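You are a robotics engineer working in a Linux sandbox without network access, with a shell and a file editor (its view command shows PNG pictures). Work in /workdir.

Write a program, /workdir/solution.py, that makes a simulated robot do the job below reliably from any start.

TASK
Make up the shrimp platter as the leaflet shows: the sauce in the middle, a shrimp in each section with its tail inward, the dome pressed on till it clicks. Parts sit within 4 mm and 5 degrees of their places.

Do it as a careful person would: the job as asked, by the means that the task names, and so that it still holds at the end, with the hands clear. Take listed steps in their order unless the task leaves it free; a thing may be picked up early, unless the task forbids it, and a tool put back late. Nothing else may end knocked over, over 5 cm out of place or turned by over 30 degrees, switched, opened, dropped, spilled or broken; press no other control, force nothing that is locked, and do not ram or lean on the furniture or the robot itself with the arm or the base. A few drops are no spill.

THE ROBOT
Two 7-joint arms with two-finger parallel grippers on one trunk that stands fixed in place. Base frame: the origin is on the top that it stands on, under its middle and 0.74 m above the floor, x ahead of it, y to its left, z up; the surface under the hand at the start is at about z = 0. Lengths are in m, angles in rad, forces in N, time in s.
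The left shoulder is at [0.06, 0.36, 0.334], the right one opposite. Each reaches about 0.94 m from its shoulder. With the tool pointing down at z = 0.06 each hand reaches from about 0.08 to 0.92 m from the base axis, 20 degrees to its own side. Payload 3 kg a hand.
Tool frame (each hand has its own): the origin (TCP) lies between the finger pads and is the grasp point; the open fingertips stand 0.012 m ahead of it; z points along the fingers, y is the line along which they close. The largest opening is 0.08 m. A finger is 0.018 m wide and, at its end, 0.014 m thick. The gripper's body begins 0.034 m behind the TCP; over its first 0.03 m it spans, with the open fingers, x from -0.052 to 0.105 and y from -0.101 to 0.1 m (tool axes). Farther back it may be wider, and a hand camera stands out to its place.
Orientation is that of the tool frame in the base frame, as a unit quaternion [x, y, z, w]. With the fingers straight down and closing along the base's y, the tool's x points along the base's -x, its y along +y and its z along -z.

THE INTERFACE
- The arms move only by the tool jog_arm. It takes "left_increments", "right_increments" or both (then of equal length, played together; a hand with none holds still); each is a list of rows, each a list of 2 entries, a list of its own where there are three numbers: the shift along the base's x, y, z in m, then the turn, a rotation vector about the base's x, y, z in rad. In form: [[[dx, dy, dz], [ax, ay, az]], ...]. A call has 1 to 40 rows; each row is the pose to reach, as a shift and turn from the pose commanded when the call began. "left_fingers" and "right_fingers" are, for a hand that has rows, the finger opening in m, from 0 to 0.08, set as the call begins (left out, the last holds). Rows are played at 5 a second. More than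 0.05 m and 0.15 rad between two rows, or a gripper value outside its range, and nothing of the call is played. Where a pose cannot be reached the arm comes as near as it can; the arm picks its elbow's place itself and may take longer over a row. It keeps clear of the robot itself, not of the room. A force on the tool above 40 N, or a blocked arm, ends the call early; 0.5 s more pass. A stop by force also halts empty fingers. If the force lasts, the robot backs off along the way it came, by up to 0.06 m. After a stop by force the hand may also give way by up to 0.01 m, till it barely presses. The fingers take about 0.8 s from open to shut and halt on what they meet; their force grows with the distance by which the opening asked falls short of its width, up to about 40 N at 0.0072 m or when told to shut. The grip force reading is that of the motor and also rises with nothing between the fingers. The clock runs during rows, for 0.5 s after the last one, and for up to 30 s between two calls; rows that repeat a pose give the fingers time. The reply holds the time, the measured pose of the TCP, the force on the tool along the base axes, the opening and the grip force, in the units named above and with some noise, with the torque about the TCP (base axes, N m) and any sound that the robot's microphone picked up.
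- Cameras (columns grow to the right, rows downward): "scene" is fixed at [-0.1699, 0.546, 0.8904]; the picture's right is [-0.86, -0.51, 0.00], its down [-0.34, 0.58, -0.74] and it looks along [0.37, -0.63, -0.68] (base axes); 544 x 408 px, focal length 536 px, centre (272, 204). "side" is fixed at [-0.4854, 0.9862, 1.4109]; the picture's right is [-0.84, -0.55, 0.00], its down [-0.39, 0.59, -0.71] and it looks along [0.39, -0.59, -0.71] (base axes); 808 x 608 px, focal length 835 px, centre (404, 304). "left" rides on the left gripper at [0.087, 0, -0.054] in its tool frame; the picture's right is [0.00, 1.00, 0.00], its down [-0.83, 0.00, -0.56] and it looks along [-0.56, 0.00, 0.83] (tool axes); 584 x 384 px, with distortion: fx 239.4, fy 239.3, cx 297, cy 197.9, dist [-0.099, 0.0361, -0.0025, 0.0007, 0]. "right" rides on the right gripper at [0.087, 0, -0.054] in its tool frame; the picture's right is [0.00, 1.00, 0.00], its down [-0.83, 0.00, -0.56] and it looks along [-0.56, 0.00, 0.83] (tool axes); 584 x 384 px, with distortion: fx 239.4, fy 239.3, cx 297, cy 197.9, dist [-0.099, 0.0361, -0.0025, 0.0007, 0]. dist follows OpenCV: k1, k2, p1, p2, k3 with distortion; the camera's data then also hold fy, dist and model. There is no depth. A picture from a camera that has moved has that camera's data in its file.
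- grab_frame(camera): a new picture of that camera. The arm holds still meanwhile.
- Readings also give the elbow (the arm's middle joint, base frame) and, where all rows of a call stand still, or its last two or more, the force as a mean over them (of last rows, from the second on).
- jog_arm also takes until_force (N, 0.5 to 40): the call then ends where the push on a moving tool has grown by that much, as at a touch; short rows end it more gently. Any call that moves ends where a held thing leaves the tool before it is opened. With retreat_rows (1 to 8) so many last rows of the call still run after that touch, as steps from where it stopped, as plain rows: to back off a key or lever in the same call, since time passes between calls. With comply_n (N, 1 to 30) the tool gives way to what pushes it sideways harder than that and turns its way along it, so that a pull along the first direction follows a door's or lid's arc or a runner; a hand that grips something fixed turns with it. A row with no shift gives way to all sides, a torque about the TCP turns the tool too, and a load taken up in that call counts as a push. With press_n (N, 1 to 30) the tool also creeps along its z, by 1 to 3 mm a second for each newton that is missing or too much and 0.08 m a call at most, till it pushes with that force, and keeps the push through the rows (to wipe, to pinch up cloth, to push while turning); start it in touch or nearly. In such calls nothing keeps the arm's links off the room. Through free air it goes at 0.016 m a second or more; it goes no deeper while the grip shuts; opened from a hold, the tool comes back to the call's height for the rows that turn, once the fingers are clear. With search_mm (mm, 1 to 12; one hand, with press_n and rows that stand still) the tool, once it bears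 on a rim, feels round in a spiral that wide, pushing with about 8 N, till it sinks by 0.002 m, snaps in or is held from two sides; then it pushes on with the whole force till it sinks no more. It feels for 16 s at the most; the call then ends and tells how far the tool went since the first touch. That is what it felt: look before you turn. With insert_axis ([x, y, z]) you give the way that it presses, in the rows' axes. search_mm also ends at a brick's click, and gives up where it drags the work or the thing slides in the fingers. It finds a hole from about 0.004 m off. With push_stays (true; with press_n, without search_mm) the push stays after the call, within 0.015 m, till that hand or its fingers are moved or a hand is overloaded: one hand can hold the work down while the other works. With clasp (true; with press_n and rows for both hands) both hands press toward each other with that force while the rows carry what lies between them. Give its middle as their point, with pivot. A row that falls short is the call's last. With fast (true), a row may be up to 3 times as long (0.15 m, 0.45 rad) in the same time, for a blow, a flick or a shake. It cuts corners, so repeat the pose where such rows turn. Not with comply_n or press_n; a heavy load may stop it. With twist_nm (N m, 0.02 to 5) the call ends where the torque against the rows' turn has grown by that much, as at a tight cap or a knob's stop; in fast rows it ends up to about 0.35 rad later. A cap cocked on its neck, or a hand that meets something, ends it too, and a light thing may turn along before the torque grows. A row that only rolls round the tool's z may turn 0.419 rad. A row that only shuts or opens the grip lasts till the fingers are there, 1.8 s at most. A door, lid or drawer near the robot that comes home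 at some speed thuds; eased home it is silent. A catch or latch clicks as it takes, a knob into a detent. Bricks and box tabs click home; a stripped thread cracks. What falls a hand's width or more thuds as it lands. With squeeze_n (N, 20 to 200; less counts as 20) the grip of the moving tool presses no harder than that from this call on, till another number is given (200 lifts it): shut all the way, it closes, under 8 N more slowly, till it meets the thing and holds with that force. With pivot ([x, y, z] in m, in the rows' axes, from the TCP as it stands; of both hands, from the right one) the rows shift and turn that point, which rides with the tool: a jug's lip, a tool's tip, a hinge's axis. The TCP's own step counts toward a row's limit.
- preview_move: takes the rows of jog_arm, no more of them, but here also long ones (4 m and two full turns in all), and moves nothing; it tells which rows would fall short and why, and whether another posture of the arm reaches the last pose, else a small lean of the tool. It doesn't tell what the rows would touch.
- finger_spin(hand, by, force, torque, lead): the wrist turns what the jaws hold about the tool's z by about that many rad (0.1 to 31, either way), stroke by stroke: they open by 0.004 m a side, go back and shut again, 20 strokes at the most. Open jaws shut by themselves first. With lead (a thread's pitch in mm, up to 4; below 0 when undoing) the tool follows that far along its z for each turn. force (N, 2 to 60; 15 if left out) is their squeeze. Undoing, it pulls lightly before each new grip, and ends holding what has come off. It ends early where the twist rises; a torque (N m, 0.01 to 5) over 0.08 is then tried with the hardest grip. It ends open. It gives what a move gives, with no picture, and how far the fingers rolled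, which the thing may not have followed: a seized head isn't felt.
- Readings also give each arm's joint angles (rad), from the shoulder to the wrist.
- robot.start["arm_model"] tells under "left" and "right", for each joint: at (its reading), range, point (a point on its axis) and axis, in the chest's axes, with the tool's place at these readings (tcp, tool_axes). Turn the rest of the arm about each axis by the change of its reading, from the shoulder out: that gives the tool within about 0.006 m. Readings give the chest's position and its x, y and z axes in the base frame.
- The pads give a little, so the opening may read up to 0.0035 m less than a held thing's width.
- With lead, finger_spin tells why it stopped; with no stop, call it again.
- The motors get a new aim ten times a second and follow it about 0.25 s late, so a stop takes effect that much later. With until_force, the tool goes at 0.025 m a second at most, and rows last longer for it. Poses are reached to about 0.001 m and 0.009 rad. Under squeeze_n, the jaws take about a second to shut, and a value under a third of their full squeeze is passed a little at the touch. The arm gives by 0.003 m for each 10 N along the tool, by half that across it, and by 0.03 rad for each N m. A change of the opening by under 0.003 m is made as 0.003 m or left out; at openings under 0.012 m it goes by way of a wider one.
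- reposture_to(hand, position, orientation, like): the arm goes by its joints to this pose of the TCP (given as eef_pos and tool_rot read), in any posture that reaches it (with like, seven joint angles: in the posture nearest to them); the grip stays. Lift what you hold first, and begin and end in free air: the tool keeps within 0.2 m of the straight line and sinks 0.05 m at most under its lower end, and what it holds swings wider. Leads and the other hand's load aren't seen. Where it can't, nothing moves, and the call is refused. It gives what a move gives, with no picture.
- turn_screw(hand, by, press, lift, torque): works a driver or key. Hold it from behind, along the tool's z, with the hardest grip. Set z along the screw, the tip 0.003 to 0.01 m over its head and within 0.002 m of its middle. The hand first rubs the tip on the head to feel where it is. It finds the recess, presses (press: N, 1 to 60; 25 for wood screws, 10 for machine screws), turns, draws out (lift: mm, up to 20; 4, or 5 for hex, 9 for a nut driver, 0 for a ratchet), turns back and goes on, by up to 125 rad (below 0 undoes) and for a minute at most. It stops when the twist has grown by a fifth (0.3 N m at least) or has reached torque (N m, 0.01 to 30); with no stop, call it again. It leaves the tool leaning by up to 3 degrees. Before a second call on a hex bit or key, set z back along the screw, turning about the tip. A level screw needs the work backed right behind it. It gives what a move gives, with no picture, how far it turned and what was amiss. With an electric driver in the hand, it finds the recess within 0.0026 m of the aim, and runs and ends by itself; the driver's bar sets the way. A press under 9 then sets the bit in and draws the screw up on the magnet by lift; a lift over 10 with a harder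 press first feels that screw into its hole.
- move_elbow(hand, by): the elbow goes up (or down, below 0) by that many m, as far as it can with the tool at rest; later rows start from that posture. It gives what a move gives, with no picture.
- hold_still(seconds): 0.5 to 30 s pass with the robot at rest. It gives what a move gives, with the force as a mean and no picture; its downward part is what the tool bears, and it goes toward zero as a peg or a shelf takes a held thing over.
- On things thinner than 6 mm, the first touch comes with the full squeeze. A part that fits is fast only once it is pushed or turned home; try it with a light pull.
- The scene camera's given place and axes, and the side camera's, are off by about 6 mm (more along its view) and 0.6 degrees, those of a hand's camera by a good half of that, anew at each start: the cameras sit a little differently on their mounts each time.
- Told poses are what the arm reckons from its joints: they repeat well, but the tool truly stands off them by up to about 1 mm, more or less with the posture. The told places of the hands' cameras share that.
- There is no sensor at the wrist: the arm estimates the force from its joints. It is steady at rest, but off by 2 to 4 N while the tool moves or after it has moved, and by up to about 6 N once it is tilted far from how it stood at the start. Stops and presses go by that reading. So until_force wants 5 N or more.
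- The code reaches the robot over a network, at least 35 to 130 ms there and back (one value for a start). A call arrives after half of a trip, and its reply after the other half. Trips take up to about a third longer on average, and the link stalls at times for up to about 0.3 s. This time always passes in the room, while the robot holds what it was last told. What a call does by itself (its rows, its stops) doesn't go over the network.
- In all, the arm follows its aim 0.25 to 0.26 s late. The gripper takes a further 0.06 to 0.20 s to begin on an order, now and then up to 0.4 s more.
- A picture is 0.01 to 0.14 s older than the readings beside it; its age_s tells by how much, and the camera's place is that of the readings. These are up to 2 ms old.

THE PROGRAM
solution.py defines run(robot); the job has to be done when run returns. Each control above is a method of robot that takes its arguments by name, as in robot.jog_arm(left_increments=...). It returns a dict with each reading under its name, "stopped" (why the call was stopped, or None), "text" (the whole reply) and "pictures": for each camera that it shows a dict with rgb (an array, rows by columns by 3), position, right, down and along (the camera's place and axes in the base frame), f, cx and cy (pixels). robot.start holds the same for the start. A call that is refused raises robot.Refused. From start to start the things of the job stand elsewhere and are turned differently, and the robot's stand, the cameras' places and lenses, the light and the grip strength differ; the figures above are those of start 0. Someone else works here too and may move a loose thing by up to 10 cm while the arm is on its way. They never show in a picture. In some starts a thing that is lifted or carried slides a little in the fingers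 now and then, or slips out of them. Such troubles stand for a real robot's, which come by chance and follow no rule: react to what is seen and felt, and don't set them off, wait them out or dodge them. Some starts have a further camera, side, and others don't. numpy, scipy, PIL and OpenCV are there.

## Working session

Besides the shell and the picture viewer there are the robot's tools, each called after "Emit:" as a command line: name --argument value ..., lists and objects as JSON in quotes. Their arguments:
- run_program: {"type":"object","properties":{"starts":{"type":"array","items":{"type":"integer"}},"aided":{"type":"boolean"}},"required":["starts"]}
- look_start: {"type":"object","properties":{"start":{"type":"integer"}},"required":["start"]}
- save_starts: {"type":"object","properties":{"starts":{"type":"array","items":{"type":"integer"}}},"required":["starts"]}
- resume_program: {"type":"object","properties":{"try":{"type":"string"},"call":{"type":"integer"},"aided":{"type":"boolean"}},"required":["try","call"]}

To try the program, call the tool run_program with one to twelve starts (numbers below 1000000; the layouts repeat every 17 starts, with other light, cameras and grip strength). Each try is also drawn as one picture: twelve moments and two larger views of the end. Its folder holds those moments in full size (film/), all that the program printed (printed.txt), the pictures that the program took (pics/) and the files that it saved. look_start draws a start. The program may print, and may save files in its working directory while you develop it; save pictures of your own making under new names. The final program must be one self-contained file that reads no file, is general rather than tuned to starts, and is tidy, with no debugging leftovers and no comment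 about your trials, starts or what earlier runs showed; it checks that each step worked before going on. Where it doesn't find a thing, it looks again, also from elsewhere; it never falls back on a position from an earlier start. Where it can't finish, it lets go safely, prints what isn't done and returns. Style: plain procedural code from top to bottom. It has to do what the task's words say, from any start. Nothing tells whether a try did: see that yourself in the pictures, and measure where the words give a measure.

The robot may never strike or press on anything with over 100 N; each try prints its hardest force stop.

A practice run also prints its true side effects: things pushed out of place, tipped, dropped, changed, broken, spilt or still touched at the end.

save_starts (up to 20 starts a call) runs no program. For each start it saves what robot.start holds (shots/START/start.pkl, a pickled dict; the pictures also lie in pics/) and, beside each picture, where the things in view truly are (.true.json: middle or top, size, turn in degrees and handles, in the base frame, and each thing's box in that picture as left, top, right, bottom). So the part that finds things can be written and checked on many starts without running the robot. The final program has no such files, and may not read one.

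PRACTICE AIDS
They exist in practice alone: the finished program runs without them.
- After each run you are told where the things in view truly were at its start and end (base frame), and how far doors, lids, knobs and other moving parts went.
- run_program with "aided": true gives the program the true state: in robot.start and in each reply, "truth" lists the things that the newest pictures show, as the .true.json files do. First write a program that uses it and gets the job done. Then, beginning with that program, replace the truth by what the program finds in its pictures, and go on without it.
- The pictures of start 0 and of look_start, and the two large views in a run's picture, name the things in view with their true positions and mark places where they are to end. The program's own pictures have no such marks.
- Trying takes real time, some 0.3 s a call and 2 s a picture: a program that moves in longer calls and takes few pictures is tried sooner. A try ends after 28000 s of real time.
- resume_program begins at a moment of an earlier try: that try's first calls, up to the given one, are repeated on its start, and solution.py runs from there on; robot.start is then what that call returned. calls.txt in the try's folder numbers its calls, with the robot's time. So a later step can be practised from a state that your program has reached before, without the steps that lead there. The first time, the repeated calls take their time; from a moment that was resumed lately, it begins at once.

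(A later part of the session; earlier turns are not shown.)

Emit:
run_program --starts '[1004,1005,1006,1007,1008,1009,1010,1011,1012,1013,1014,1021]'

```text
start 1004: the program ran to its end; ended at 682 s after 483 calls; force stops 0; side effects: none; picture: runs/062_start1004/film.png
truly, at the start (base frame, m): blue shrimp platter middle [0.538, 0.19, 0.012], turned 92.0 degrees; cocktail sauce cup middle [0.448, -0.027, 0.026], turned -90.0 degrees; cooked shrimp middle [0.253, 0.266, 0.008], turned -2.0 degrees; cooked shrimp middle [0.101, -0.021, 0.008], turned 129.0 degrees; cooked shrimp middle [0.22, -0.239, 0.013], turned 175.0 degrees; cooked shrimp middle [0.35, 0.2, 0.008], turned 110.0 degrees; cooked shrimp middle [0.514, -0.14, 0.012], turned -89.0 degrees; cooked shrimp middle [0.479, -0.252, 0.012], turned 173.0 degrees; cooked shrimp middle [0.277, 0.097, 0.008], turned -113.0 degrees; cooked shrimp middle [0.358, -0.182, 0.016], turned -110.0 degrees; clear platter dome middle [0.284, 0.488, 0.042], turned 84.0 degrees; shrimp platter leaflet middle [0.651, -0.191, 0.133], turned -91.0 degrees; blue cutting board middle [0.358, -0.11, 0.004], turned -90.0 degrees; chicken piece middle [0.367, -0.31, 0.02], turned -97.0 degrees; celery piece middle [0.306, -0.31, 0.017], turned -75.0 degrees; chicken piece middle [0.367, -0.371, 0.02], turned -71.0 degrees
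truly, at the end (base frame, m): blue shrimp platter middle [0.538, 0.19, 0.012], turned 92.0 degrees; cocktail sauce cup middle [0.537, 0.191, 0.025], turned -90.0 degrees; cooked shrimp middle [0.603, 0.133, 0.015], turned -41.0 degrees; cooked shrimp middle [0.595, 0.255, 0.015], turned 44.0 degrees; cooked shrimp middle [0.625, 0.195, 0.015], turned 3.0 degrees; cooked shrimp middle [0.481, 0.126, 0.015], turned -132.0 degrees; cooked shrimp middle [0.473, 0.248, 0.015], turned 137.0 degrees; cooked shrimp middle [0.451, 0.185, 0.015], turned -178.0 degrees; cooked shrimp middle [0.542, 0.103, 0.015], turned -88.0 degrees; cooked shrimp middle [0.531, 0.277, 0.015], turned 92.0 degrees; clear platter dome middle [0.538, 0.19, 0.056], turned 15.0 degrees; blue cutting board middle [0.358, -0.11, 0.004], turned -90.0 degrees; shrimp platter leaflet middle [0.651, -0.191, 0.133], turned -91.0 degrees
The shrimp platter is made up and its dome has clicked home.

start 1005: the program ran to its end; ended at 634 s after 445 calls; force stops 0; side effects: none; picture: runs/062_start1005/film.png
truly, at the start (base frame, m): blue shrimp platter middle [0.375, 0.188, 0.012], turned 91.0 degrees; cocktail sauce cup middle [0.391, -0.205, 0.026], turned 53.0 degrees; cooked shrimp middle [0.133, -0.059, 0.012], turned 114.0 degrees; cooked shrimp middle [0.322, -0.299, 0.008], turned -177.0 degrees; cooked shrimp middle [0.137, -0.148, 0.013], turned 80.0 degrees; cooked shrimp middle [0.214, -0.205, 0.016], turned 99.0 degrees; cooked shrimp middle [0.289, -0.201, 0.016], turned 173.0 degrees; cooked shrimp middle [0.412, -0.322, 0.008], turned -177.0 degrees; cooked shrimp middle [0.211, -0.027, 0.016], turned 83.0 degrees; cooked shrimp middle [0.258, -0.118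, 0.016], turned -140.0 degrees; clear platter dome middle [0.317, 0.508, 0.042], turned -21.0 degrees; shrimp platter leaflet middle [0.592, -0.265, 0.133], turned -90.0 degrees; blue cutting board middle [0.286, -0.138, 0.004], turned -90.0 degrees
truly, at the end (base frame, m): blue shrimp platter middle [0.376, 0.189, 0.012], turned 91.0 degrees; cocktail sauce cup middle [0.374, 0.189, 0.025], turned 53.0 degrees; cooked shrimp middle [0.312, 0.247, 0.015], turned 136.0 degrees; cooked shrimp middle [0.381, 0.102, 0.015], turned -88.0 degrees; cooked shrimp middle [0.317, 0.125, 0.015], turned -135.0 degrees; cooked shrimp middle [0.44, 0.131, 0.015], turned -44.0 degrees; cooked shrimp middle [0.462, 0.193, 0.015], turned -1.0 degrees; cooked shrimp middle [0.289, 0.186, 0.015], turned -180.0 degrees; cooked shrimp middle [0.371, 0.275, 0.015], turned 91.0 degrees; cooked shrimp middle [0.434, 0.253, 0.015], turned 48.0 degrees; clear platter dome middle [0.376, 0.189, 0.056], turned -21.0 degrees; blue cutting board middle [0.287, -0.139, 0.004], turned -90.0 degrees
The shrimp platter is made up and its dome has clicked home.

start 1006: the program ran to its end; ended at 803 s after 506 calls; force stops 0; side effects: none; picture: runs/062_start1006/film.png
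truly, at the start (base frame, m): blue shrimp platter middle [0.269, 0.2, 0.012], turned 88.0 degrees; cocktail sauce cup middle [0.203, -0.083, 0.026], turned 27.0 degrees; cooked shrimp middle [0.405, -0.343, 0.008], turned -166.0 degrees; cooked shrimp middle [0.371, 0.011, 0.008], turned -162.0 degrees; cooked shrimp middle [0.242, 0.005, 0.008], turned 152.0 degrees; cooked shrimp middle [0.469, 0.2, 0.008], turned 16.0 degrees; cooked shrimp middle [0.4, -0.185, 0.016], turned 107.0 degrees; cooked shrimp middle [0.034, -0.186, 0.008], turned 167.0 degrees; cooked shrimp middle [0.485, 0.009, 0.008], turned -43.0 degrees; cooked shrimp middle [0.3, -0.225, 0.016], turned -31.0 degrees; clear platter dome middle [0.354, 0.514, 0.042], turned 7.0 degrees; shrimp platter leaflet middle [0.592, -0.265, 0.133], turned -90.0 degrees; blue cutting board middle [0.308, -0.16, 0.004], turned -90.0 degrees; chicken piece middle [0.317, -0.36, 0.02], turned -97.0 degrees; chicken piece middle [0.317, -0.421, 0.02], turned -70.0 degrees; celery piece middle [0.256, -0.36, 0.017], turned -75.0 degrees
truly, at the end (base frame, m): blue shrimp platter middle [0.269, 0.2, 0.012], turned 88.0 degrees; cocktail sauce cup middle [0.269, 0.2, 0.025], turned 28.0 degrees; cooked shrimp middle [0.27, 0.113, 0.015], turned -91.0 degrees; cooked shrimp middle [0.332, 0.139, 0.015], turned -46.0 degrees; cooked shrimp middle [0.208, 0.139, 0.015], turned -136.0 degrees; cooked shrimp middle [0.182, 0.2, 0.015], turned 179.0 degrees; cooked shrimp middle [0.332, 0.262, 0.015], turned 43.0 degrees; cooked shrimp middle [0.27, 0.286, 0.015], turned 88.0 degrees; cooked shrimp middle [0.209, 0.262, 0.015], turned 134.0 degrees; cooked shrimp middle [0.356, 0.2, 0.015], turned -1.0 degrees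; clear platter dome middle [0.269, 0.2, 0.056], turned -62.0 degrees; blue cutting board middle [0.308, -0.16, 0.004], turned -90.0 degrees
truly, parts that move: third window sash turns from 0 (shut) to 80 (open) degrees: 0 at the start, 0 to 0 on the way, 0 at the end; small cooker dial turns from 0 (shut) to 180 (open) degrees: 0 at the start, 0 to 0 on the way, 0 at the end; treat box lid flap turns from 90 (shut) to 0 (open) degrees: 0 at the start, 0 to 0 on the way, 0 at the end
the dome has slipped out of the fingers; looking again
The shrimp platter is made up and its dome has clicked home.

start 1007: the program ran to its end; ended at 1182 s after 757 calls; force stops 0; side effects: none; picture: runs/062_start1007/film.png
truly, at the start (base frame, m): blue shrimp platter middle [0.38, 0.084, 0.012], turned -88.0 degrees; cocktail sauce cup middle [0.435, -0.203, 0.026], turned 7.0 degrees; cooked shrimp middle [0.262, -0.098, 0.016], turned 16.0 degrees; cooked shrimp middle [0.121, -0.106, 0.008], turned 14.0 degrees; cooked shrimp middle [0.268, -0.291, 0.016], turned 5.0 degrees; cooked shrimp middle [0.376, -0.119, 0.016], turned -142.0 degrees; cooked shrimp middle [0.489, -0.394, 0.008], turned 30.0 degrees; cooked shrimp middle [0.359, -0.291, 0.016], turned -10.0 degrees; cooked shrimp middle [0.065, -0.223, 0.008], turned -8.0 degrees; cooked shrimp middle [0.492, -0.28, 0.016], turned -168.0 degrees; clear platter dome middle [0.322, 0.418, 0.042], turned -69.0 degrees; shrimp platter leaflet middle [0.647, -0.303, 0.133], turned -89.0 degrees; chicken piece middle [0.367, -0.41, 0.02], turned -97.0 degrees; chicken piece middle [0.367, -0.471, 0.02], turned -71.0 degrees; blue cutting board middle [0.358, -0.21, 0.004], turned -90.0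 degrees; celery piece middle [0.306, -0.41, 0.017], turned -75.0 degrees
truly, at the end (base frame, m): blue shrimp platter middle [0.38, 0.084, 0.012], turned -88.0 degrees; cocktail sauce cup middle [0.382, 0.083, 0.025], turned 8.0 degrees; cooked shrimp middle [0.466, 0.09, 0.015], turned 1.0 degrees; cooked shrimp middle [0.323, 0.019, 0.015], turned -132.0 degrees; cooked shrimp middle [0.315, 0.141, 0.015], turned 138.0 degrees; cooked shrimp middle [0.374, 0.17, 0.015], turned 91.0 degrees; cooked shrimp middle [0.446, 0.027, 0.015], turned -45.0 degrees; cooked shrimp middle [0.437, 0.149, 0.015], turned 49.0 degrees; cooked shrimp middle [0.386, -0.002, 0.015], turned -86.0 degrees; cooked shrimp middle [0.294, 0.077, 0.015], turned -178.0 degrees; clear platter dome middle [0.38, 0.084, 0.056], turned -70.0 degrees; blue cutting board middle [0.358, -0.21, 0.004], turned -90.0 degrees
truly, parts that move: small cooker dial turns from 0 (shut) to 180 (open) degrees: 0 at the start, 0 to 0 on the way, 0 at the end; third window sash turns from 0 (shut) to 80 (open) degrees: 0 at the start, 0 to 0 on the way, 0 at the end
stopped (left hand): the held thing left the tool; the commanded pose is now the measured one; looking again
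the shrimp has slipped out of the fingers; looking again
stopped (left hand): the held thing left the tool; the commanded pose is now the measured one; looking again
The shrimp platter is made up and its dome has clicked home.

start 1008: the program ran to its end; ended at 682 s after 455 calls; force stops 0; side effects: none; picture: runs/062_start1008/film.png
truly, at the start (base frame, m): blue shrimp platter middle [0.365, 0.148, 0.012], turned -93.0 degrees; cocktail sauce cup middle [0.44, -0.102, 0.026], turned 82.0 degrees; cooked shrimp middle [0.449, -0.325, 0.008], turned 2.0 degrees; cooked shrimp middle [0.258, -0.175, 0.016], turned -113.0 degrees; cooked shrimp middle [0.238, -0.262, 0.016], turned -65.0 degrees; cooked shrimp middle [0.302, -0.052, 0.016], turned -96.0 degrees; cooked shrimp middle [0.344, -0.157, 0.016], turned 11.0 degrees; cooked shrimp middle [0.338, -0.273, 0.016], turned 83.0 degrees; cooked shrimp middle [0.194, -0.07, 0.014], turned -31.0 degrees; cooked shrimp middle [0.451, -0.207, 0.016], turned -18.0 degrees; clear platter dome middle [0.327, 0.444, 0.042], turned -85.0 degrees; shrimp platter leaflet middle [0.643, -0.197, 0.133], turned -88.0 degrees; chicken piece middle [0.367, -0.36, 0.02], turned -97.0 degrees; chicken piece middle [0.367, -0.421, 0.02], turned -71.0 degrees; blue cutting board middle [0.344, -0.159, 0.004], turned -89.0 degrees; celery piece middle [0.306, -0.36, 0.017], turned -75.0 degrees
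truly, at the end (base frame, m): blue shrimp platter middle [0.365, 0.148, 0.012], turned -93.0 degrees; cocktail sauce cup middle [0.367, 0.147, 0.025], turned -53.0 degrees; cooked shrimp middle [0.278, 0.149, 0.015], turned 177.0 degrees; cooked shrimp middle [0.452, 0.145, 0.015], turned 0.0 degrees; cooked shrimp middle [0.368, 0.234, 0.015], turned 85.0 degrees; cooked shrimp middle [0.306, 0.21, 0.015], turned 131.0 degrees; cooked shrimp middle [0.428, 0.208, 0.015], turned 40.0 degrees; cooked shrimp middle [0.425, 0.086, 0.015], turned -50.0 degrees; cooked shrimp middle [0.364, 0.062, 0.015], turned -94.0 degrees; cooked shrimp middle [0.303, 0.087, 0.015], turned -141.0 degrees; clear platter dome middle [0.365, 0.148, 0.056], turned -85.0 degrees; blue cutting board middle [0.344, -0.159, 0.004], turned -89.0 degrees; shrimp platter leaflet middle [0.643, -0.197, 0.133], turned -88.0 degrees
truly, parts that move: small cooker dial turns from 0 (shut) to 180 (open) degrees: 0 at the start, 0 to 0 on the way, 0 at the end; third window sash turns from 0 (shut) to 80 (open) degrees: 0 at the start, 0 to 0 on the way, 0 at the end
The shrimp platter is made up and its dome has clicked home.

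start 1009: the program ran to its end; ended at 601 s after 421 calls; force stops 0; side effects: none; picture: runs/062_start1009/film.png
truly, at the start (base frame, m): blue shrimp platter middle [0.341, 0.171, 0.012], turned -92.0 degrees; cocktail sauce cup middle [0.488, -0.092, 0.026], turned -147.0 degrees; cooked shrimp middle [0.121, 0.024, 0.008], turned -132.0 degrees; cooked shrimp middle [0.268, -0.24, 0.016], turned 19.0 degrees; cooked shrimp middle [0.495, -0.204, 0.016], turned -77.0 degrees; cooked shrimp middle [0.319, -0.016, 0.016], turned 176.0 degrees; cooked shrimp middle [0.18, -0.195, 0.008], turned -166.0 degrees; cooked shrimp middle [0.277, -0.148, 0.016], turned -104.0 degrees; cooked shrimp middle [0.354, -0.134, 0.016], turned 177.0 degrees; cooked shrimp middle [0.434, -0.207, 0.016], turned -81.0 degrees; clear platter dome middle [0.393, 0.499, 0.042], turned -108.0 degrees; shrimp platter leaflet middle [0.642, -0.215, 0.133], turned -90.0 degrees; chicken piece middle [0.367, -0.31, 0.02], turned -97.0 degrees; blue cutting board middle [0.358, -0.11, 0.004], turned -90.0 degrees; chicken piece middle [0.367, -0.371, 0.02], turned -70.0 degrees; celery piece middle [0.306, -0.31, 0.017], turned -75.0 degrees
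truly, at the end (base frame, m): blue shrimp platter middle [0.341, 0.171, 0.012], turned -92.0 degrees; cocktail sauce cup middle [0.341, 0.173, 0.025], turned 123.0 degrees; cooked shrimp middle [0.255, 0.172, 0.015], turned 180.0 degrees; cooked shrimp middle [0.278, 0.109, 0.015], turned -140.0 degrees; cooked shrimp middle [0.401, 0.108, 0.015], turned -47.0 degrees; cooked shrimp middle [0.426, 0.169, 0.015], turned -2.0 degrees; cooked shrimp middle [0.339, 0.083, 0.015], turned -91.0 degrees; cooked shrimp middle [0.401, 0.231, 0.015], turned 45.0 degrees; cooked shrimp middle [0.342, 0.259, 0.015], turned 89.0 degrees; cooked shrimp middle [0.281, 0.232, 0.015], turned 133.0 degrees; clear platter dome middle [0.341, 0.171, 0.056], turned -108.0 degrees; blue cutting board middle [0.358, -0.11, 0.004], turned -90.0 degrees
The shrimp platter is made up and its dome has clicked home.

start 1010: the program ran to its end; ended at 738 s after 499 calls; force stops 0; side effects: none; picture: runs/062_start1010/film.png
truly, at the start (base frame, m): blue shrimp platter middle [0.323, 0.133, 0.012], turned -91.0 degrees; cocktail sauce cup middle [0.44, -0.128, 0.026], turned 96.0 degrees; cooked shrimp middle [0.252, -0.144, 0.016], turned -146.0 degrees; cooked shrimp middle [0.052, -0.107, 0.008], turned 101.0 degrees; cooked shrimp middle [0.038, -0.233, 0.008], turned -14.0 degrees; cooked shrimp middle [0.297, -0.058, 0.016], turned -141.0 degrees; cooked shrimp middle [0.356, -0.167, 0.016], turned -108.0 degrees; cooked shrimp middle [0.345, -0.245, 0.016], turned -150.0 degrees; cooked shrimp middle [0.419, -0.329, 0.008], turned -37.0 degrees; cooked shrimp middle [0.453, -0.206, 0.014], turned -99.0 degrees; clear platter dome middle [0.413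, 0.483, 0.042], turned -135.0 degrees; shrimp platter leaflet middle [0.59, -0.249, 0.133], turned -89.0 degrees; chicken piece middle [0.317, -0.36, 0.02], turned -97.0 degrees; blue cutting board middle [0.308, -0.16, 0.004], turned -90.0 degrees; celery piece middle [0.256, -0.36, 0.017], turned -75.0 degrees; white cutting board middle [0.256, -0.452, 0.004], turned -90.0 degrees
truly, at the end (base frame, m): blue shrimp platter middle [0.323, 0.133, 0.012], turned -91.0 degrees; cocktail sauce cup middle [0.322, 0.133, 0.025], turned 6.0 degrees; cooked shrimp middle [0.41, 0.134, 0.015], turned -1.0 degrees; cooked shrimp middle [0.325, 0.047, 0.015], turned -91.0 degrees; cooked shrimp middle [0.235, 0.131, 0.015], turned -180.0 degrees; cooked shrimp middle [0.263, 0.071, 0.015], turned -137.0 degrees; cooked shrimp middle [0.382, 0.195, 0.015], turned 46.0 degrees; cooked shrimp middle [0.385, 0.073, 0.015], turned -45.0 degrees; cooked shrimp middle [0.26, 0.193, 0.015], turned 132.0 degrees; cooked shrimp middle [0.322, 0.22, 0.015], turned 87.0 degrees; clear platter dome middle [0.323, 0.133, 0.056], turned -135.0 degrees; blue cutting board middle [0.308, -0.16, 0.004], turned -90.0 degrees
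truly, parts that move: third window handle turns from 0 (shut) to 90 (open) degrees: 0 at the start, 0 to 0 on the way, 0 at the end; third window sash turns from 0 (shut) to 80 (open) degrees: 0 at the start, 0 to 0 on the way, 0 at the end
The shrimp platter is made up and its dome has clicked home.

start 1011: the program ran to its end; ended at 538 s after 380 calls; force stops 0; side effects: none; picture: runs/062_start1011/film.png
truly, at the start (base frame, m): blue shrimp platter middle [0.344, 0.277, 0.012], turned -91.0 degrees; cocktail sauce cup middle [0.448, 0.073, 0.026], turned -90.0 degrees; cooked shrimp middle [0.35, -0.046, 0.016], turned -94.0 degrees; cooked shrimp middle [0.505, -0.094, 0.014], turned -1.0 degrees; cooked shrimp middle [0.086, 0.098, 0.008], turned -3.0 degrees; cooked shrimp middle [0.36, 0.075, 0.016], turned -30.0 degrees; cooked shrimp middle [0.166, -0.104, 0.008], turned -138.0 degrees; cooked shrimp middle [0.344, -0.121, 0.016], turned 56.0 degrees; cooked shrimp middle [0.438, -0.013, 0.016], turned -117.0 degrees; cooked shrimp middle [0.473, -0.218, 0.008], turned -96.0 degrees; clear platter dome middle [0.279, 0.595, 0.042], turned 92.0 degrees; blue cutting board middle [0.358, -0.01, 0.004], turned -90.0 degrees; shrimp platter leaflet middle [0.642, -0.115, 0.133], turned -90.0 degrees; chicken piece middle [0.367, -0.21, 0.02], turned -97.0 degrees; celery piece middle [0.306, -0.21, 0.017], turned -75.0 degrees; chicken piece middle [0.367, -0.271, 0.02], turned -70.0 degrees
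truly, at the end (base frame, m): blue shrimp platter middle [0.344, 0.277, 0.012], turned -91.0 degrees; cocktail sauce cup middle [0.344, 0.277, 0.025], turned -1.0 degrees; cooked shrimp middle [0.404, 0.34, 0.015], turned 45.0 degrees; cooked shrimp middle [0.28, 0.339, 0.015], turned 132.0 degrees; cooked shrimp middle [0.257, 0.276, 0.015], turned -179.0 degrees; cooked shrimp middle [0.406, 0.217, 0.015], turned -45.0 degrees; cooked shrimp middle [0.345, 0.191, 0.015], turned -91.0 degrees; cooked shrimp middle [0.344, 0.364, 0.015], turned 90.0 degrees; cooked shrimp middle [0.431, 0.28, 0.015], turned 0.0 degrees; cooked shrimp middle [0.283, 0.215, 0.015], turned -136.0 degrees; clear platter dome middle [0.344, 0.277, 0.056], turned 92.0 degrees; blue cutting board middle [0.358, -0.01, 0.004], turned -90.0 degrees
The shrimp platter is made up and its dome has clicked home.

start 1012: the program ran to its end; ended at 634 s after 437 calls; force stops 0; side effects: none; picture: runs/062_start1012/film.png
truly, at the start (base frame, m): blue shrimp platter middle [0.368, 0.28, 0.012], turned -90.0 degrees; cocktail sauce cup middle [0.259, -0.101, 0.026], turned 178.0 degrees; cooked shrimp middle [0.197, 0.066, 0.012], turned 173.0 degrees; cooked shrimp middle [0.474, -0.23, 0.008], turned 9.0 degrees; cooked shrimp middle [0.497, -0.005, 0.016], turned -177.0 degrees; cooked shrimp middle [0.345, -0.003, 0.016], turned -17.0 degrees; cooked shrimp middle [0.502, 0.102, 0.015], turned 76.0 degrees; cooked shrimp middle [0.331, -0.141, 0.015], turned -172.0 degrees; cooked shrimp middle [0.124, -0.002, 0.008], turned -10.0 degrees; cooked shrimp middle [0.477, -0.109, 0.016], turned -88.0 degrees; clear platter dome middle [0.272, 0.613, 0.042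], turned -106.0 degrees; shrimp platter leaflet middle [0.64, -0.109, 0.133], turned -90.0 degrees; blue cutting board middle [0.358, -0.01, 0.004], turned -90.0 degrees; chicken piece middle [0.367, -0.21, 0.02], turned -97.0 degrees; celery piece middle [0.306, -0.21, 0.017], turned -75.0 degrees; chicken piece middle [0.367, -0.271, 0.02], turned -71.0 degrees
truly, at the end (base frame, m): blue shrimp platter middle [0.368, 0.28, 0.012], turned -90.0 degrees; cocktail sauce cup middle [0.365, 0.28, 0.025], turned 177.0 degrees; cooked shrimp middle [0.281, 0.278, 0.015], turned 180.0 degrees; cooked shrimp middle [0.305, 0.339, 0.015], turned 136.0 degrees; cooked shrimp middle [0.431, 0.221, 0.015], turned -45.0 degrees; cooked shrimp middle [0.427, 0.343, 0.015], turned 45.0 degrees; cooked shrimp middle [0.308, 0.218, 0.015], turned -133.0 degrees; cooked shrimp middle [0.454, 0.282, 0.015], turned -1.0 degrees; cooked shrimp middle [0.372, 0.193, 0.015], turned -91.0 degrees; cooked shrimp middle [0.366, 0.367, 0.015], turned 91.0 degrees; clear platter dome middle [0.368, 0.28, 0.056], turned -106.0 degrees; blue cutting board middle [0.358, -0.01, 0.004], turned -90.0 degrees
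The shrimp platter is made up and its dome has clicked home.

start 1013: the program ran to its end; ended at 602 s after 427 calls; force stops 0; side effects: none; picture: runs/062_start1013/film.png
truly, at the start (base frame, m): blue shrimp platter middle [0.368, 0.08, 0.012], turned -90.0 degrees; cocktail sauce cup middle [0.466, -0.125, 0.026], turned -30.0 degrees; cooked shrimp middle [0.495, -0.216, 0.016], turned 66.0 degrees; cooked shrimp middle [0.268, -0.208, 0.016], turned 20.0 degrees; cooked shrimp middle [0.257, -0.344, 0.015], turned 19.0 degrees; cooked shrimp middle [0.095, -0.162, 0.008], turned -53.0 degrees; cooked shrimp middle [0.358, -0.207, 0.016], turned 10.0 degrees; cooked shrimp middle [0.389, -0.325, 0.016], turned -143.0 degrees; cooked shrimp middle [0.174, -0.085, 0.008], turned -87.0 degrees; cooked shrimp middle [0.476, -0.314, 0.016], turned 164.0 degrees; clear platter dome middle [0.421, 0.39, 0.042], turned 9.0 degrees; shrimp platter leaflet middle [0.642, -0.315, 0.133], turned -90.0 degrees; chicken piece middle [0.367, -0.41, 0.02], turned -97.0 degrees; blue cutting board middle [0.358, -0.21, 0.004], turned -90.0 degrees; chicken piece middle [0.367, -0.471, 0.02], turned -70.0 degrees; celery piece middle [0.306, -0.41, 0.017], turned -75.0 degrees
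truly, at the end (base frame, m): blue shrimp platter middle [0.368, 0.08, 0.012], turned -90.0 degrees; cocktail sauce cup middle [0.368, 0.079, 0.025], turned -125.0 degrees; cooked shrimp middle [0.304, 0.14, 0.015], turned 133.0 degrees; cooked shrimp middle [0.455, 0.083, 0.015], turned -1.0 degrees; cooked shrimp middle [0.431, 0.02, 0.015], turned -46.0 degrees; cooked shrimp middle [0.37, -0.007, 0.015], turned -89.0 degrees; cooked shrimp middle [0.428, 0.143, 0.015], turned 46.0 degrees; cooked shrimp middle [0.366, 0.167, 0.015], turned 90.0 degrees; cooked shrimp middle [0.309, 0.017, 0.015], turned -135.0 degrees; cooked shrimp middle [0.281, 0.077, 0.015], turned -180.0 degrees; clear platter dome middle [0.368, 0.08, 0.056], turned 10.0 degrees; blue cutting board middle [0.358, -0.21, 0.004], turned -90.0 degrees
truly, parts that move: small cooker dial turns from 0 (shut) to 180 (open) degrees: 0 at the start, 0 to 0 on the way, 0 at the end; third window sash turns from 0 (shut) to 80 (open) degrees: 0 at the start, 0 to 0 on the way, 0 at the end
The shrimp platter is made up and its dome has clicked home.

start 1014: the program ran to its end; ended at 658 s after 465 calls; force stops 0; side effects: none; picture: runs/062_start1014/film.png
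truly, at the start (base frame, m): blue shrimp platter middle [0.408, 0.282, 0.012], turned -97.0 degrees; cocktail sauce cup middle [0.49, 0.078, 0.026], turned -176.0 degrees; cooked shrimp middle [0.24, -0.085, 0.016], turned -80.0 degrees; cooked shrimp middle [0.265, 0.031, 0.016], turned -179.0 degrees; cooked shrimp middle [0.35, -0.15, 0.013], turned -1.0 degrees; cooked shrimp middle [0.38, -0.016, 0.016], turned -43.0 degrees; cooked shrimp middle [0.06, 0.173, 0.008], turned 21.0 degrees; cooked shrimp middle [0.466, -0.022, 0.016], turned 100.0 degrees; cooked shrimp middle [0.432, -0.158, 0.012], turned -103.0 degrees; cooked shrimp middle [0.502, -0.201, 0.008], turned 176.0 degrees; clear platter dome middle [0.348, 0.585, 0.042], turned 91.0 degrees; shrimp platter leaflet middle [0.647, -0.11, 0.133], turned -90.0 degrees; blue cutting board middle [0.358, -0.01, 0.004], turned -90.0 degrees; chicken piece middle [0.367, -0.21, 0.02], turned -97.0 degrees
truly, at the end (base frame, m): blue shrimp platter middle [0.406, 0.283, 0.012], turned -97.0 degrees; cocktail sauce cup middle [0.406, 0.284, 0.025], turned 93.0 degrees; cooked shrimp middle [0.398, 0.198, 0.015], turned -97.0 degrees; cooked shrimp middle [0.415, 0.37, 0.015], turned 83.0 degrees; cooked shrimp middle [0.461, 0.216, 0.015], turned -52.0 degrees; cooked shrimp middle [0.473, 0.339, 0.015], turned 38.0 degrees; cooked shrimp middle [0.34, 0.228, 0.015], turned -142.0 degrees; cooked shrimp middle [0.493, 0.275, 0.015], turned -7.0 degrees; cooked shrimp middle [0.352, 0.35, 0.015], turned 128.0 degrees; cooked shrimp middle [0.32, 0.291, 0.015], turned 172.0 degrees; clear platter dome middle [0.406, 0.283, 0.056], turned 90.0 degrees; blue cutting board middle [0.358, -0.01, 0.004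], turned -90.0 degrees
The shrimp platter is made up and its dome has clicked home.

start 1021: the program ran to its end; ended at 629 s after 449 calls; force stops 0; side effects: none; picture: runs/062_start1021/film.png
truly, at the start (base frame, m): blue shrimp platter middle [0.538, 0.19, 0.012], turned 92.0 degrees; cocktail sauce cup middle [0.448, -0.027, 0.026], turned -90.0 degrees; cooked shrimp middle [0.253, 0.266, 0.008], turned -2.0 degrees; cooked shrimp middle [0.101, -0.021, 0.008], turned 129.0 degrees; cooked shrimp middle [0.22, -0.239, 0.013], turned 175.0 degrees; cooked shrimp middle [0.35, 0.2, 0.008], turned 110.0 degrees; cooked shrimp middle [0.514, -0.14, 0.012], turned -89.0 degrees; cooked shrimp middle [0.479, -0.252, 0.012], turned 173.0 degrees; cooked shrimp middle [0.277, 0.097, 0.008], turned -113.0 degrees; cooked shrimp middle [0.358, -0.182, 0.016], turned -110.0 degrees; clear platter dome middle [0.284, 0.488, 0.042], turned 84.0 degrees; blue cutting board middle [0.358, -0.11, 0.004], turned -90.0 degrees; shrimp platter leaflet middle [0.651, -0.191, 0.133], turned -91.0 degrees; chicken piece middle [0.367, -0.31, 0.02], turned -97.0 degrees; celery piece middle [0.306, -0.31, 0.017], turned -75.0 degrees
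truly, at the end (base frame, m): blue shrimp platter middle [0.538, 0.19, 0.012], turned 92.0 degrees; cocktail sauce cup middle [0.537, 0.189, 0.025], turned -90.0 degrees; cooked shrimp middle [0.603, 0.133, 0.015], turned -42.0 degrees; cooked shrimp middle [0.48, 0.124, 0.015], turned -130.0 degrees; cooked shrimp middle [0.624, 0.196, 0.015], turned 3.0 degrees; cooked shrimp middle [0.595, 0.255, 0.015], turned 48.0 degrees; cooked shrimp middle [0.473, 0.248, 0.015], turned 138.0 degrees; cooked shrimp middle [0.452, 0.185, 0.015], turned -176.0 degrees; cooked shrimp middle [0.543, 0.104, 0.015], turned -88.0 degrees; cooked shrimp middle [0.533, 0.276, 0.015], turned 93.0 degrees; clear platter dome middle [0.538, 0.19, 0.056], turned 15.0 degrees; blue cutting board middle [0.358, -0.11, 0.004], turned -90.0 degrees; shrimp platter leaflet middle [0.651, -0.191, 0.133], turned -91.0 degrees
The shrimp platter is made up and its dome has clicked home.
```

```bash
cd /workdir/dev; cat > j3.py <<'E'
from judge import judge as J
J(1004,(.538,.19,92),(.537,.191),[(.603,.133,-41),(.595,.255,44),(.625,.195,3),(.481,.126,-132),(.473,.248,137),(.451,.185,-178),(.542,.103,-88),(.531,.277,92)],(.538,.19))
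J(1005,(.376,.189,91),(.374,.189),[(.312,.247,136),(.381,.102,-88),(.317,.125,-135),(.44,.131,-44),(.462,.193,-1),(.289,.186,-180),(.371,.275,91),(.434,.253,48)],(.376,.189))
J(1006,(.269,.2,88),(.269,.2),[(.27,.113,-91),(.332,.139,-46),(.208,.139,-136),(.182,.2,179),(.332,.262,43),(.27,.286,88),(.209,.262,134),(.356,.2,-1)],(.269,.2))
J(1007,(.38,.084,-88),(.382,.083),[(.466,.09,1),(.323,.019,-132),(.315,.141,138),(.374,.17,91),(.446,.027,-45),(.437,.149,49),(.386,-.002,-86),(.294,.077,-178)],(.38,.084))
J(1008,(.365,.148,-93),(.367,.147),[(.278,.149,177),(.452,.145,0),(.368,.234,85),(.306,.21,131),(.428,.208,40),(.425,.086,-50),(.364,.062,-94),(.303,.087,-141)],(.365,.148))
J(1009,(.341,.171,-92),(.341,.173),[(.255,.172,180),(.278,.109,-140),(.401,.108,-47),(.426,.169,-2),(.339,.083,-91),(.401,.231,45),(.342,.259,89),(.281,.232,133)],(.341,.171))
J(1010,(.323,.133,-91),(.322,.133),[(.41,.134,-1),(.325,.047,-91),(.235,.131,-180),(.263,.071,-137),(.382,.195,46),(.385,.073,-45),(.26,.193,132),(.322,.22,87)],(.323,.133))
J(1011,(.344,.277,-91),(.344,.277),[(.404,.34,45),(.28,.339,132),(.257,.276,-179),(.406,.217,-45),(.345,.191,-91),(.344,.364,90),(.431,.28,0),(.283,.215,-136)],(.344,.277))
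J(1012,(.368,.28,-90),(.365,.28),[(.281,.278,180),(.305,.339,136),(.431,.221,-45),(.427,.343,45),(.308,.218,-133),(.454,.282,-1),(.372,.193,-91),(.366,.367,91)],(.368,.28))
J(1013,(.368,.08,-90),(.368,.079),[(.304,.14,133),(.455,.083,-1),(.431,.02,-46),(.37,-.007,-89),(.428,.143,46),(.366,.167,90),(.309,.017,-135),(.281,.077,-180)],(.368,.08))
J(1014,(.406,.283,-97),(.406,.284),[(.398,.198,-97),(.415,.37,83),(.461,.216,-52),(.473,.339,38),(.34,.228,-142),(.493,.275,-7),(.352,.35,128),(.32,.291,172)],(.406,.283))
J(1021,(.538,.19,92),(.537,.189),[(.603,.133,-42),(.48,.124,-130),(.624,.196,3),(.595,.255,48),(.473,.248,138),(.452,.185,-176),(.543,.104,-88),(.533,.276,93)],(.538,.19))
E
python3 j3.py; cmp final_d.py ../solution.py && cmp ../solution.py ../runs/062_start1007/solution.py && echo same; grep -n -i -E "truth|pickle|open\(|debug|start [0-9]|trial[s ]" ../solution.py; awk 'length>120' ../solution.py | wc -l; ls ../runs/062_start1007/pics | grep png | tr '\n' ' '; echo; ls ../runs/062_start1006/pics | grep png | tail -22 | tr '\n' ' '
```

```text
1004 sections 8 worst 2.0 mm angles [2, -3, 1, 1, 0, 0, 0, 0] cup 1.4 dome 0.0
1005 sections 8 worst 1.6 mm angles [0, 1, -1, 0, -2, -1, 0, 2] cup 2.0 dome 0.0
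1006 sections 8 worst 2.6 mm angles [1, 1, 1, 1, 0, 0, 1, 1] cup 0.0 dome 0.0
1007 sections 8 worst 2.1 mm angles [-1, 1, 1, -1, -2, 2, 2, 0] cup 2.2 dome 0.0
1008 sections 8 worst 1.9 mm angles [0, 3, -2, -1, -2, -2, -1, -3] cup 2.2 dome 0.0
1009 sections 8 worst 2.1 mm angles [2, -3, 0, 0, 1, 2, 1, 0] cup 2.0 dome 0.0
1010 sections 8 worst 2.0 mm angles [0, 0, 1, -1, 2, 1, -2, -2] cup 1.0 dome 0.0
1011 sections 8 worst 2.5 mm angles [1, -2, 2, 1, 0, 1, 1, 0] cup 0.0 dome 0.0
1012 sections 8 worst 2.0 mm angles [0, 1, 0, 0, 2, -1, -1, 1] cup 3.0 dome 0.0
1013 sections 8 worst 1.3 mm angles [-2, -1, -1, 1, 1, 0, 0, 0] cup 1.0 dome 0.0
1014 sections 8 worst 1.4 mm angles [0, 0, 0, 0, 0, 0, 0, -1] cup 1.0 dome 0.0
1021 sections 8 worst 1.3 mm angles [1, 3, 1, 1, 1, 2, 0, 1] cup 1.4 dome 0.0
same
576:            trial = pose.copy()
0
000_left.png 000_right.png 000_scene.png 000_side.png 007_left.png 011_left.png 016_left.png 024_right.png 027_right.png 032_right.png 037_right.png 041_right.png 044_right.png 054_left.png 059_left.png 064_left.png 070_left.png 074_left.png 093_left.png 101_left.png 105_left.png 108_left.png 118_left.png 128_left.png 133_left.png 136_left.png 147_left.png 157_left.png 166_right.png 169_right.png 184_right.png 191_right.png 202_left.png 205_left.png 227_left.png 231_left.png 235_left.png 243_right.png 246_right.png 250_right.png 255_right.png 258_right.png 261_right.png 269_left.png 273_left.png 277_left.png 283_left.png 286_left.png 301_left.png 307_left.png 311_left.png 314_left.png 329_left.png 336_left.png 341_left.png 344_left.png 361_left.png 368_left.png 372_left.png 376_left.png 389_left.png 396_left.png 401_left.png 404_left.png 420_left.png 426_left.png 433_right.png 436_right.png 453_right.png 459_right.png 467_left.png 470_left.png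 489_left.png 495_left.png 501_left.png 504_left.png 517_left.png 520_left.png 531_left.png 534_left.png 555_left.png 558_left.png 562_left.png 569_right.png 572_right.png 576_right.png 579_right.png 582_right.png 585_right.png 593_left.png 597_left.png 601_left.png 606_left.png 610_left.png 621_left.png 624_left.png 644_left.png 648_left.png 651_left.png 657_right.png 660_right.png 664_right.png 667_right.png 671_right.png 674_right.png 681_left.png 685_left.png 689_left.png 697_left.png 700_left.png 721_left.png 724_left.png 740_left.png 746_left.png 751_left.png 755_left.png 759_left.png 765_right.png 768_right.png 772_right.png 778_right.png 781_right.png 796_right.png 815_right.png 
429_left.png 436_right.png 441_right.png 445_right.png 454_left.png 457_left.png 470_left.png 473_left.png 477_left.png 483_right.png 487_right.png 491_right.png 495_right.png 499_right.png 503_right.png 510_left.png 513_left.png 517_left.png 522_left.png 525_left.png 540_left.png 555_left.png 
```

View /workdir/runs/062_start1007/film.png

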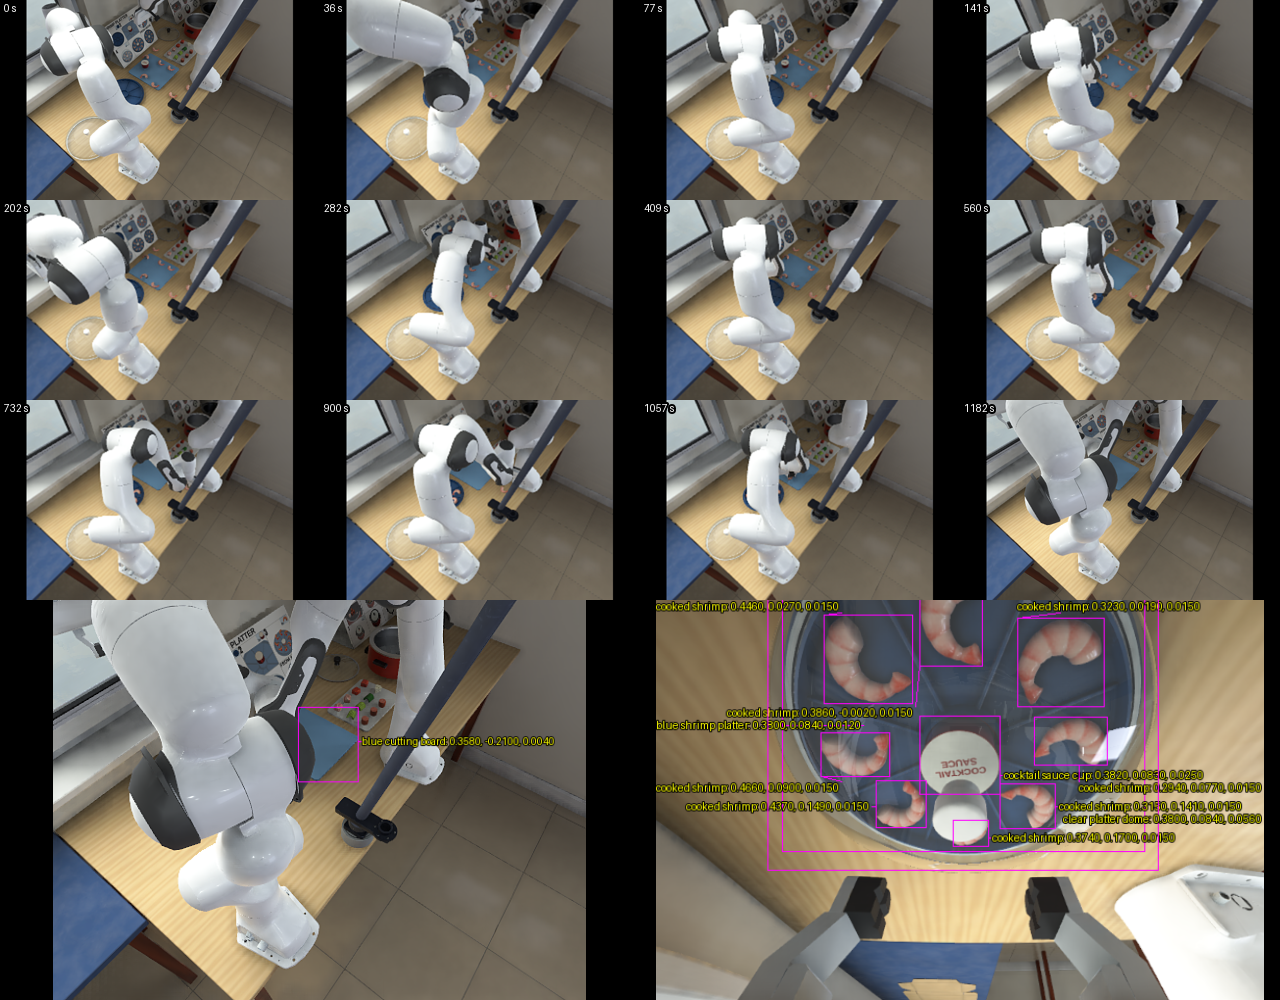

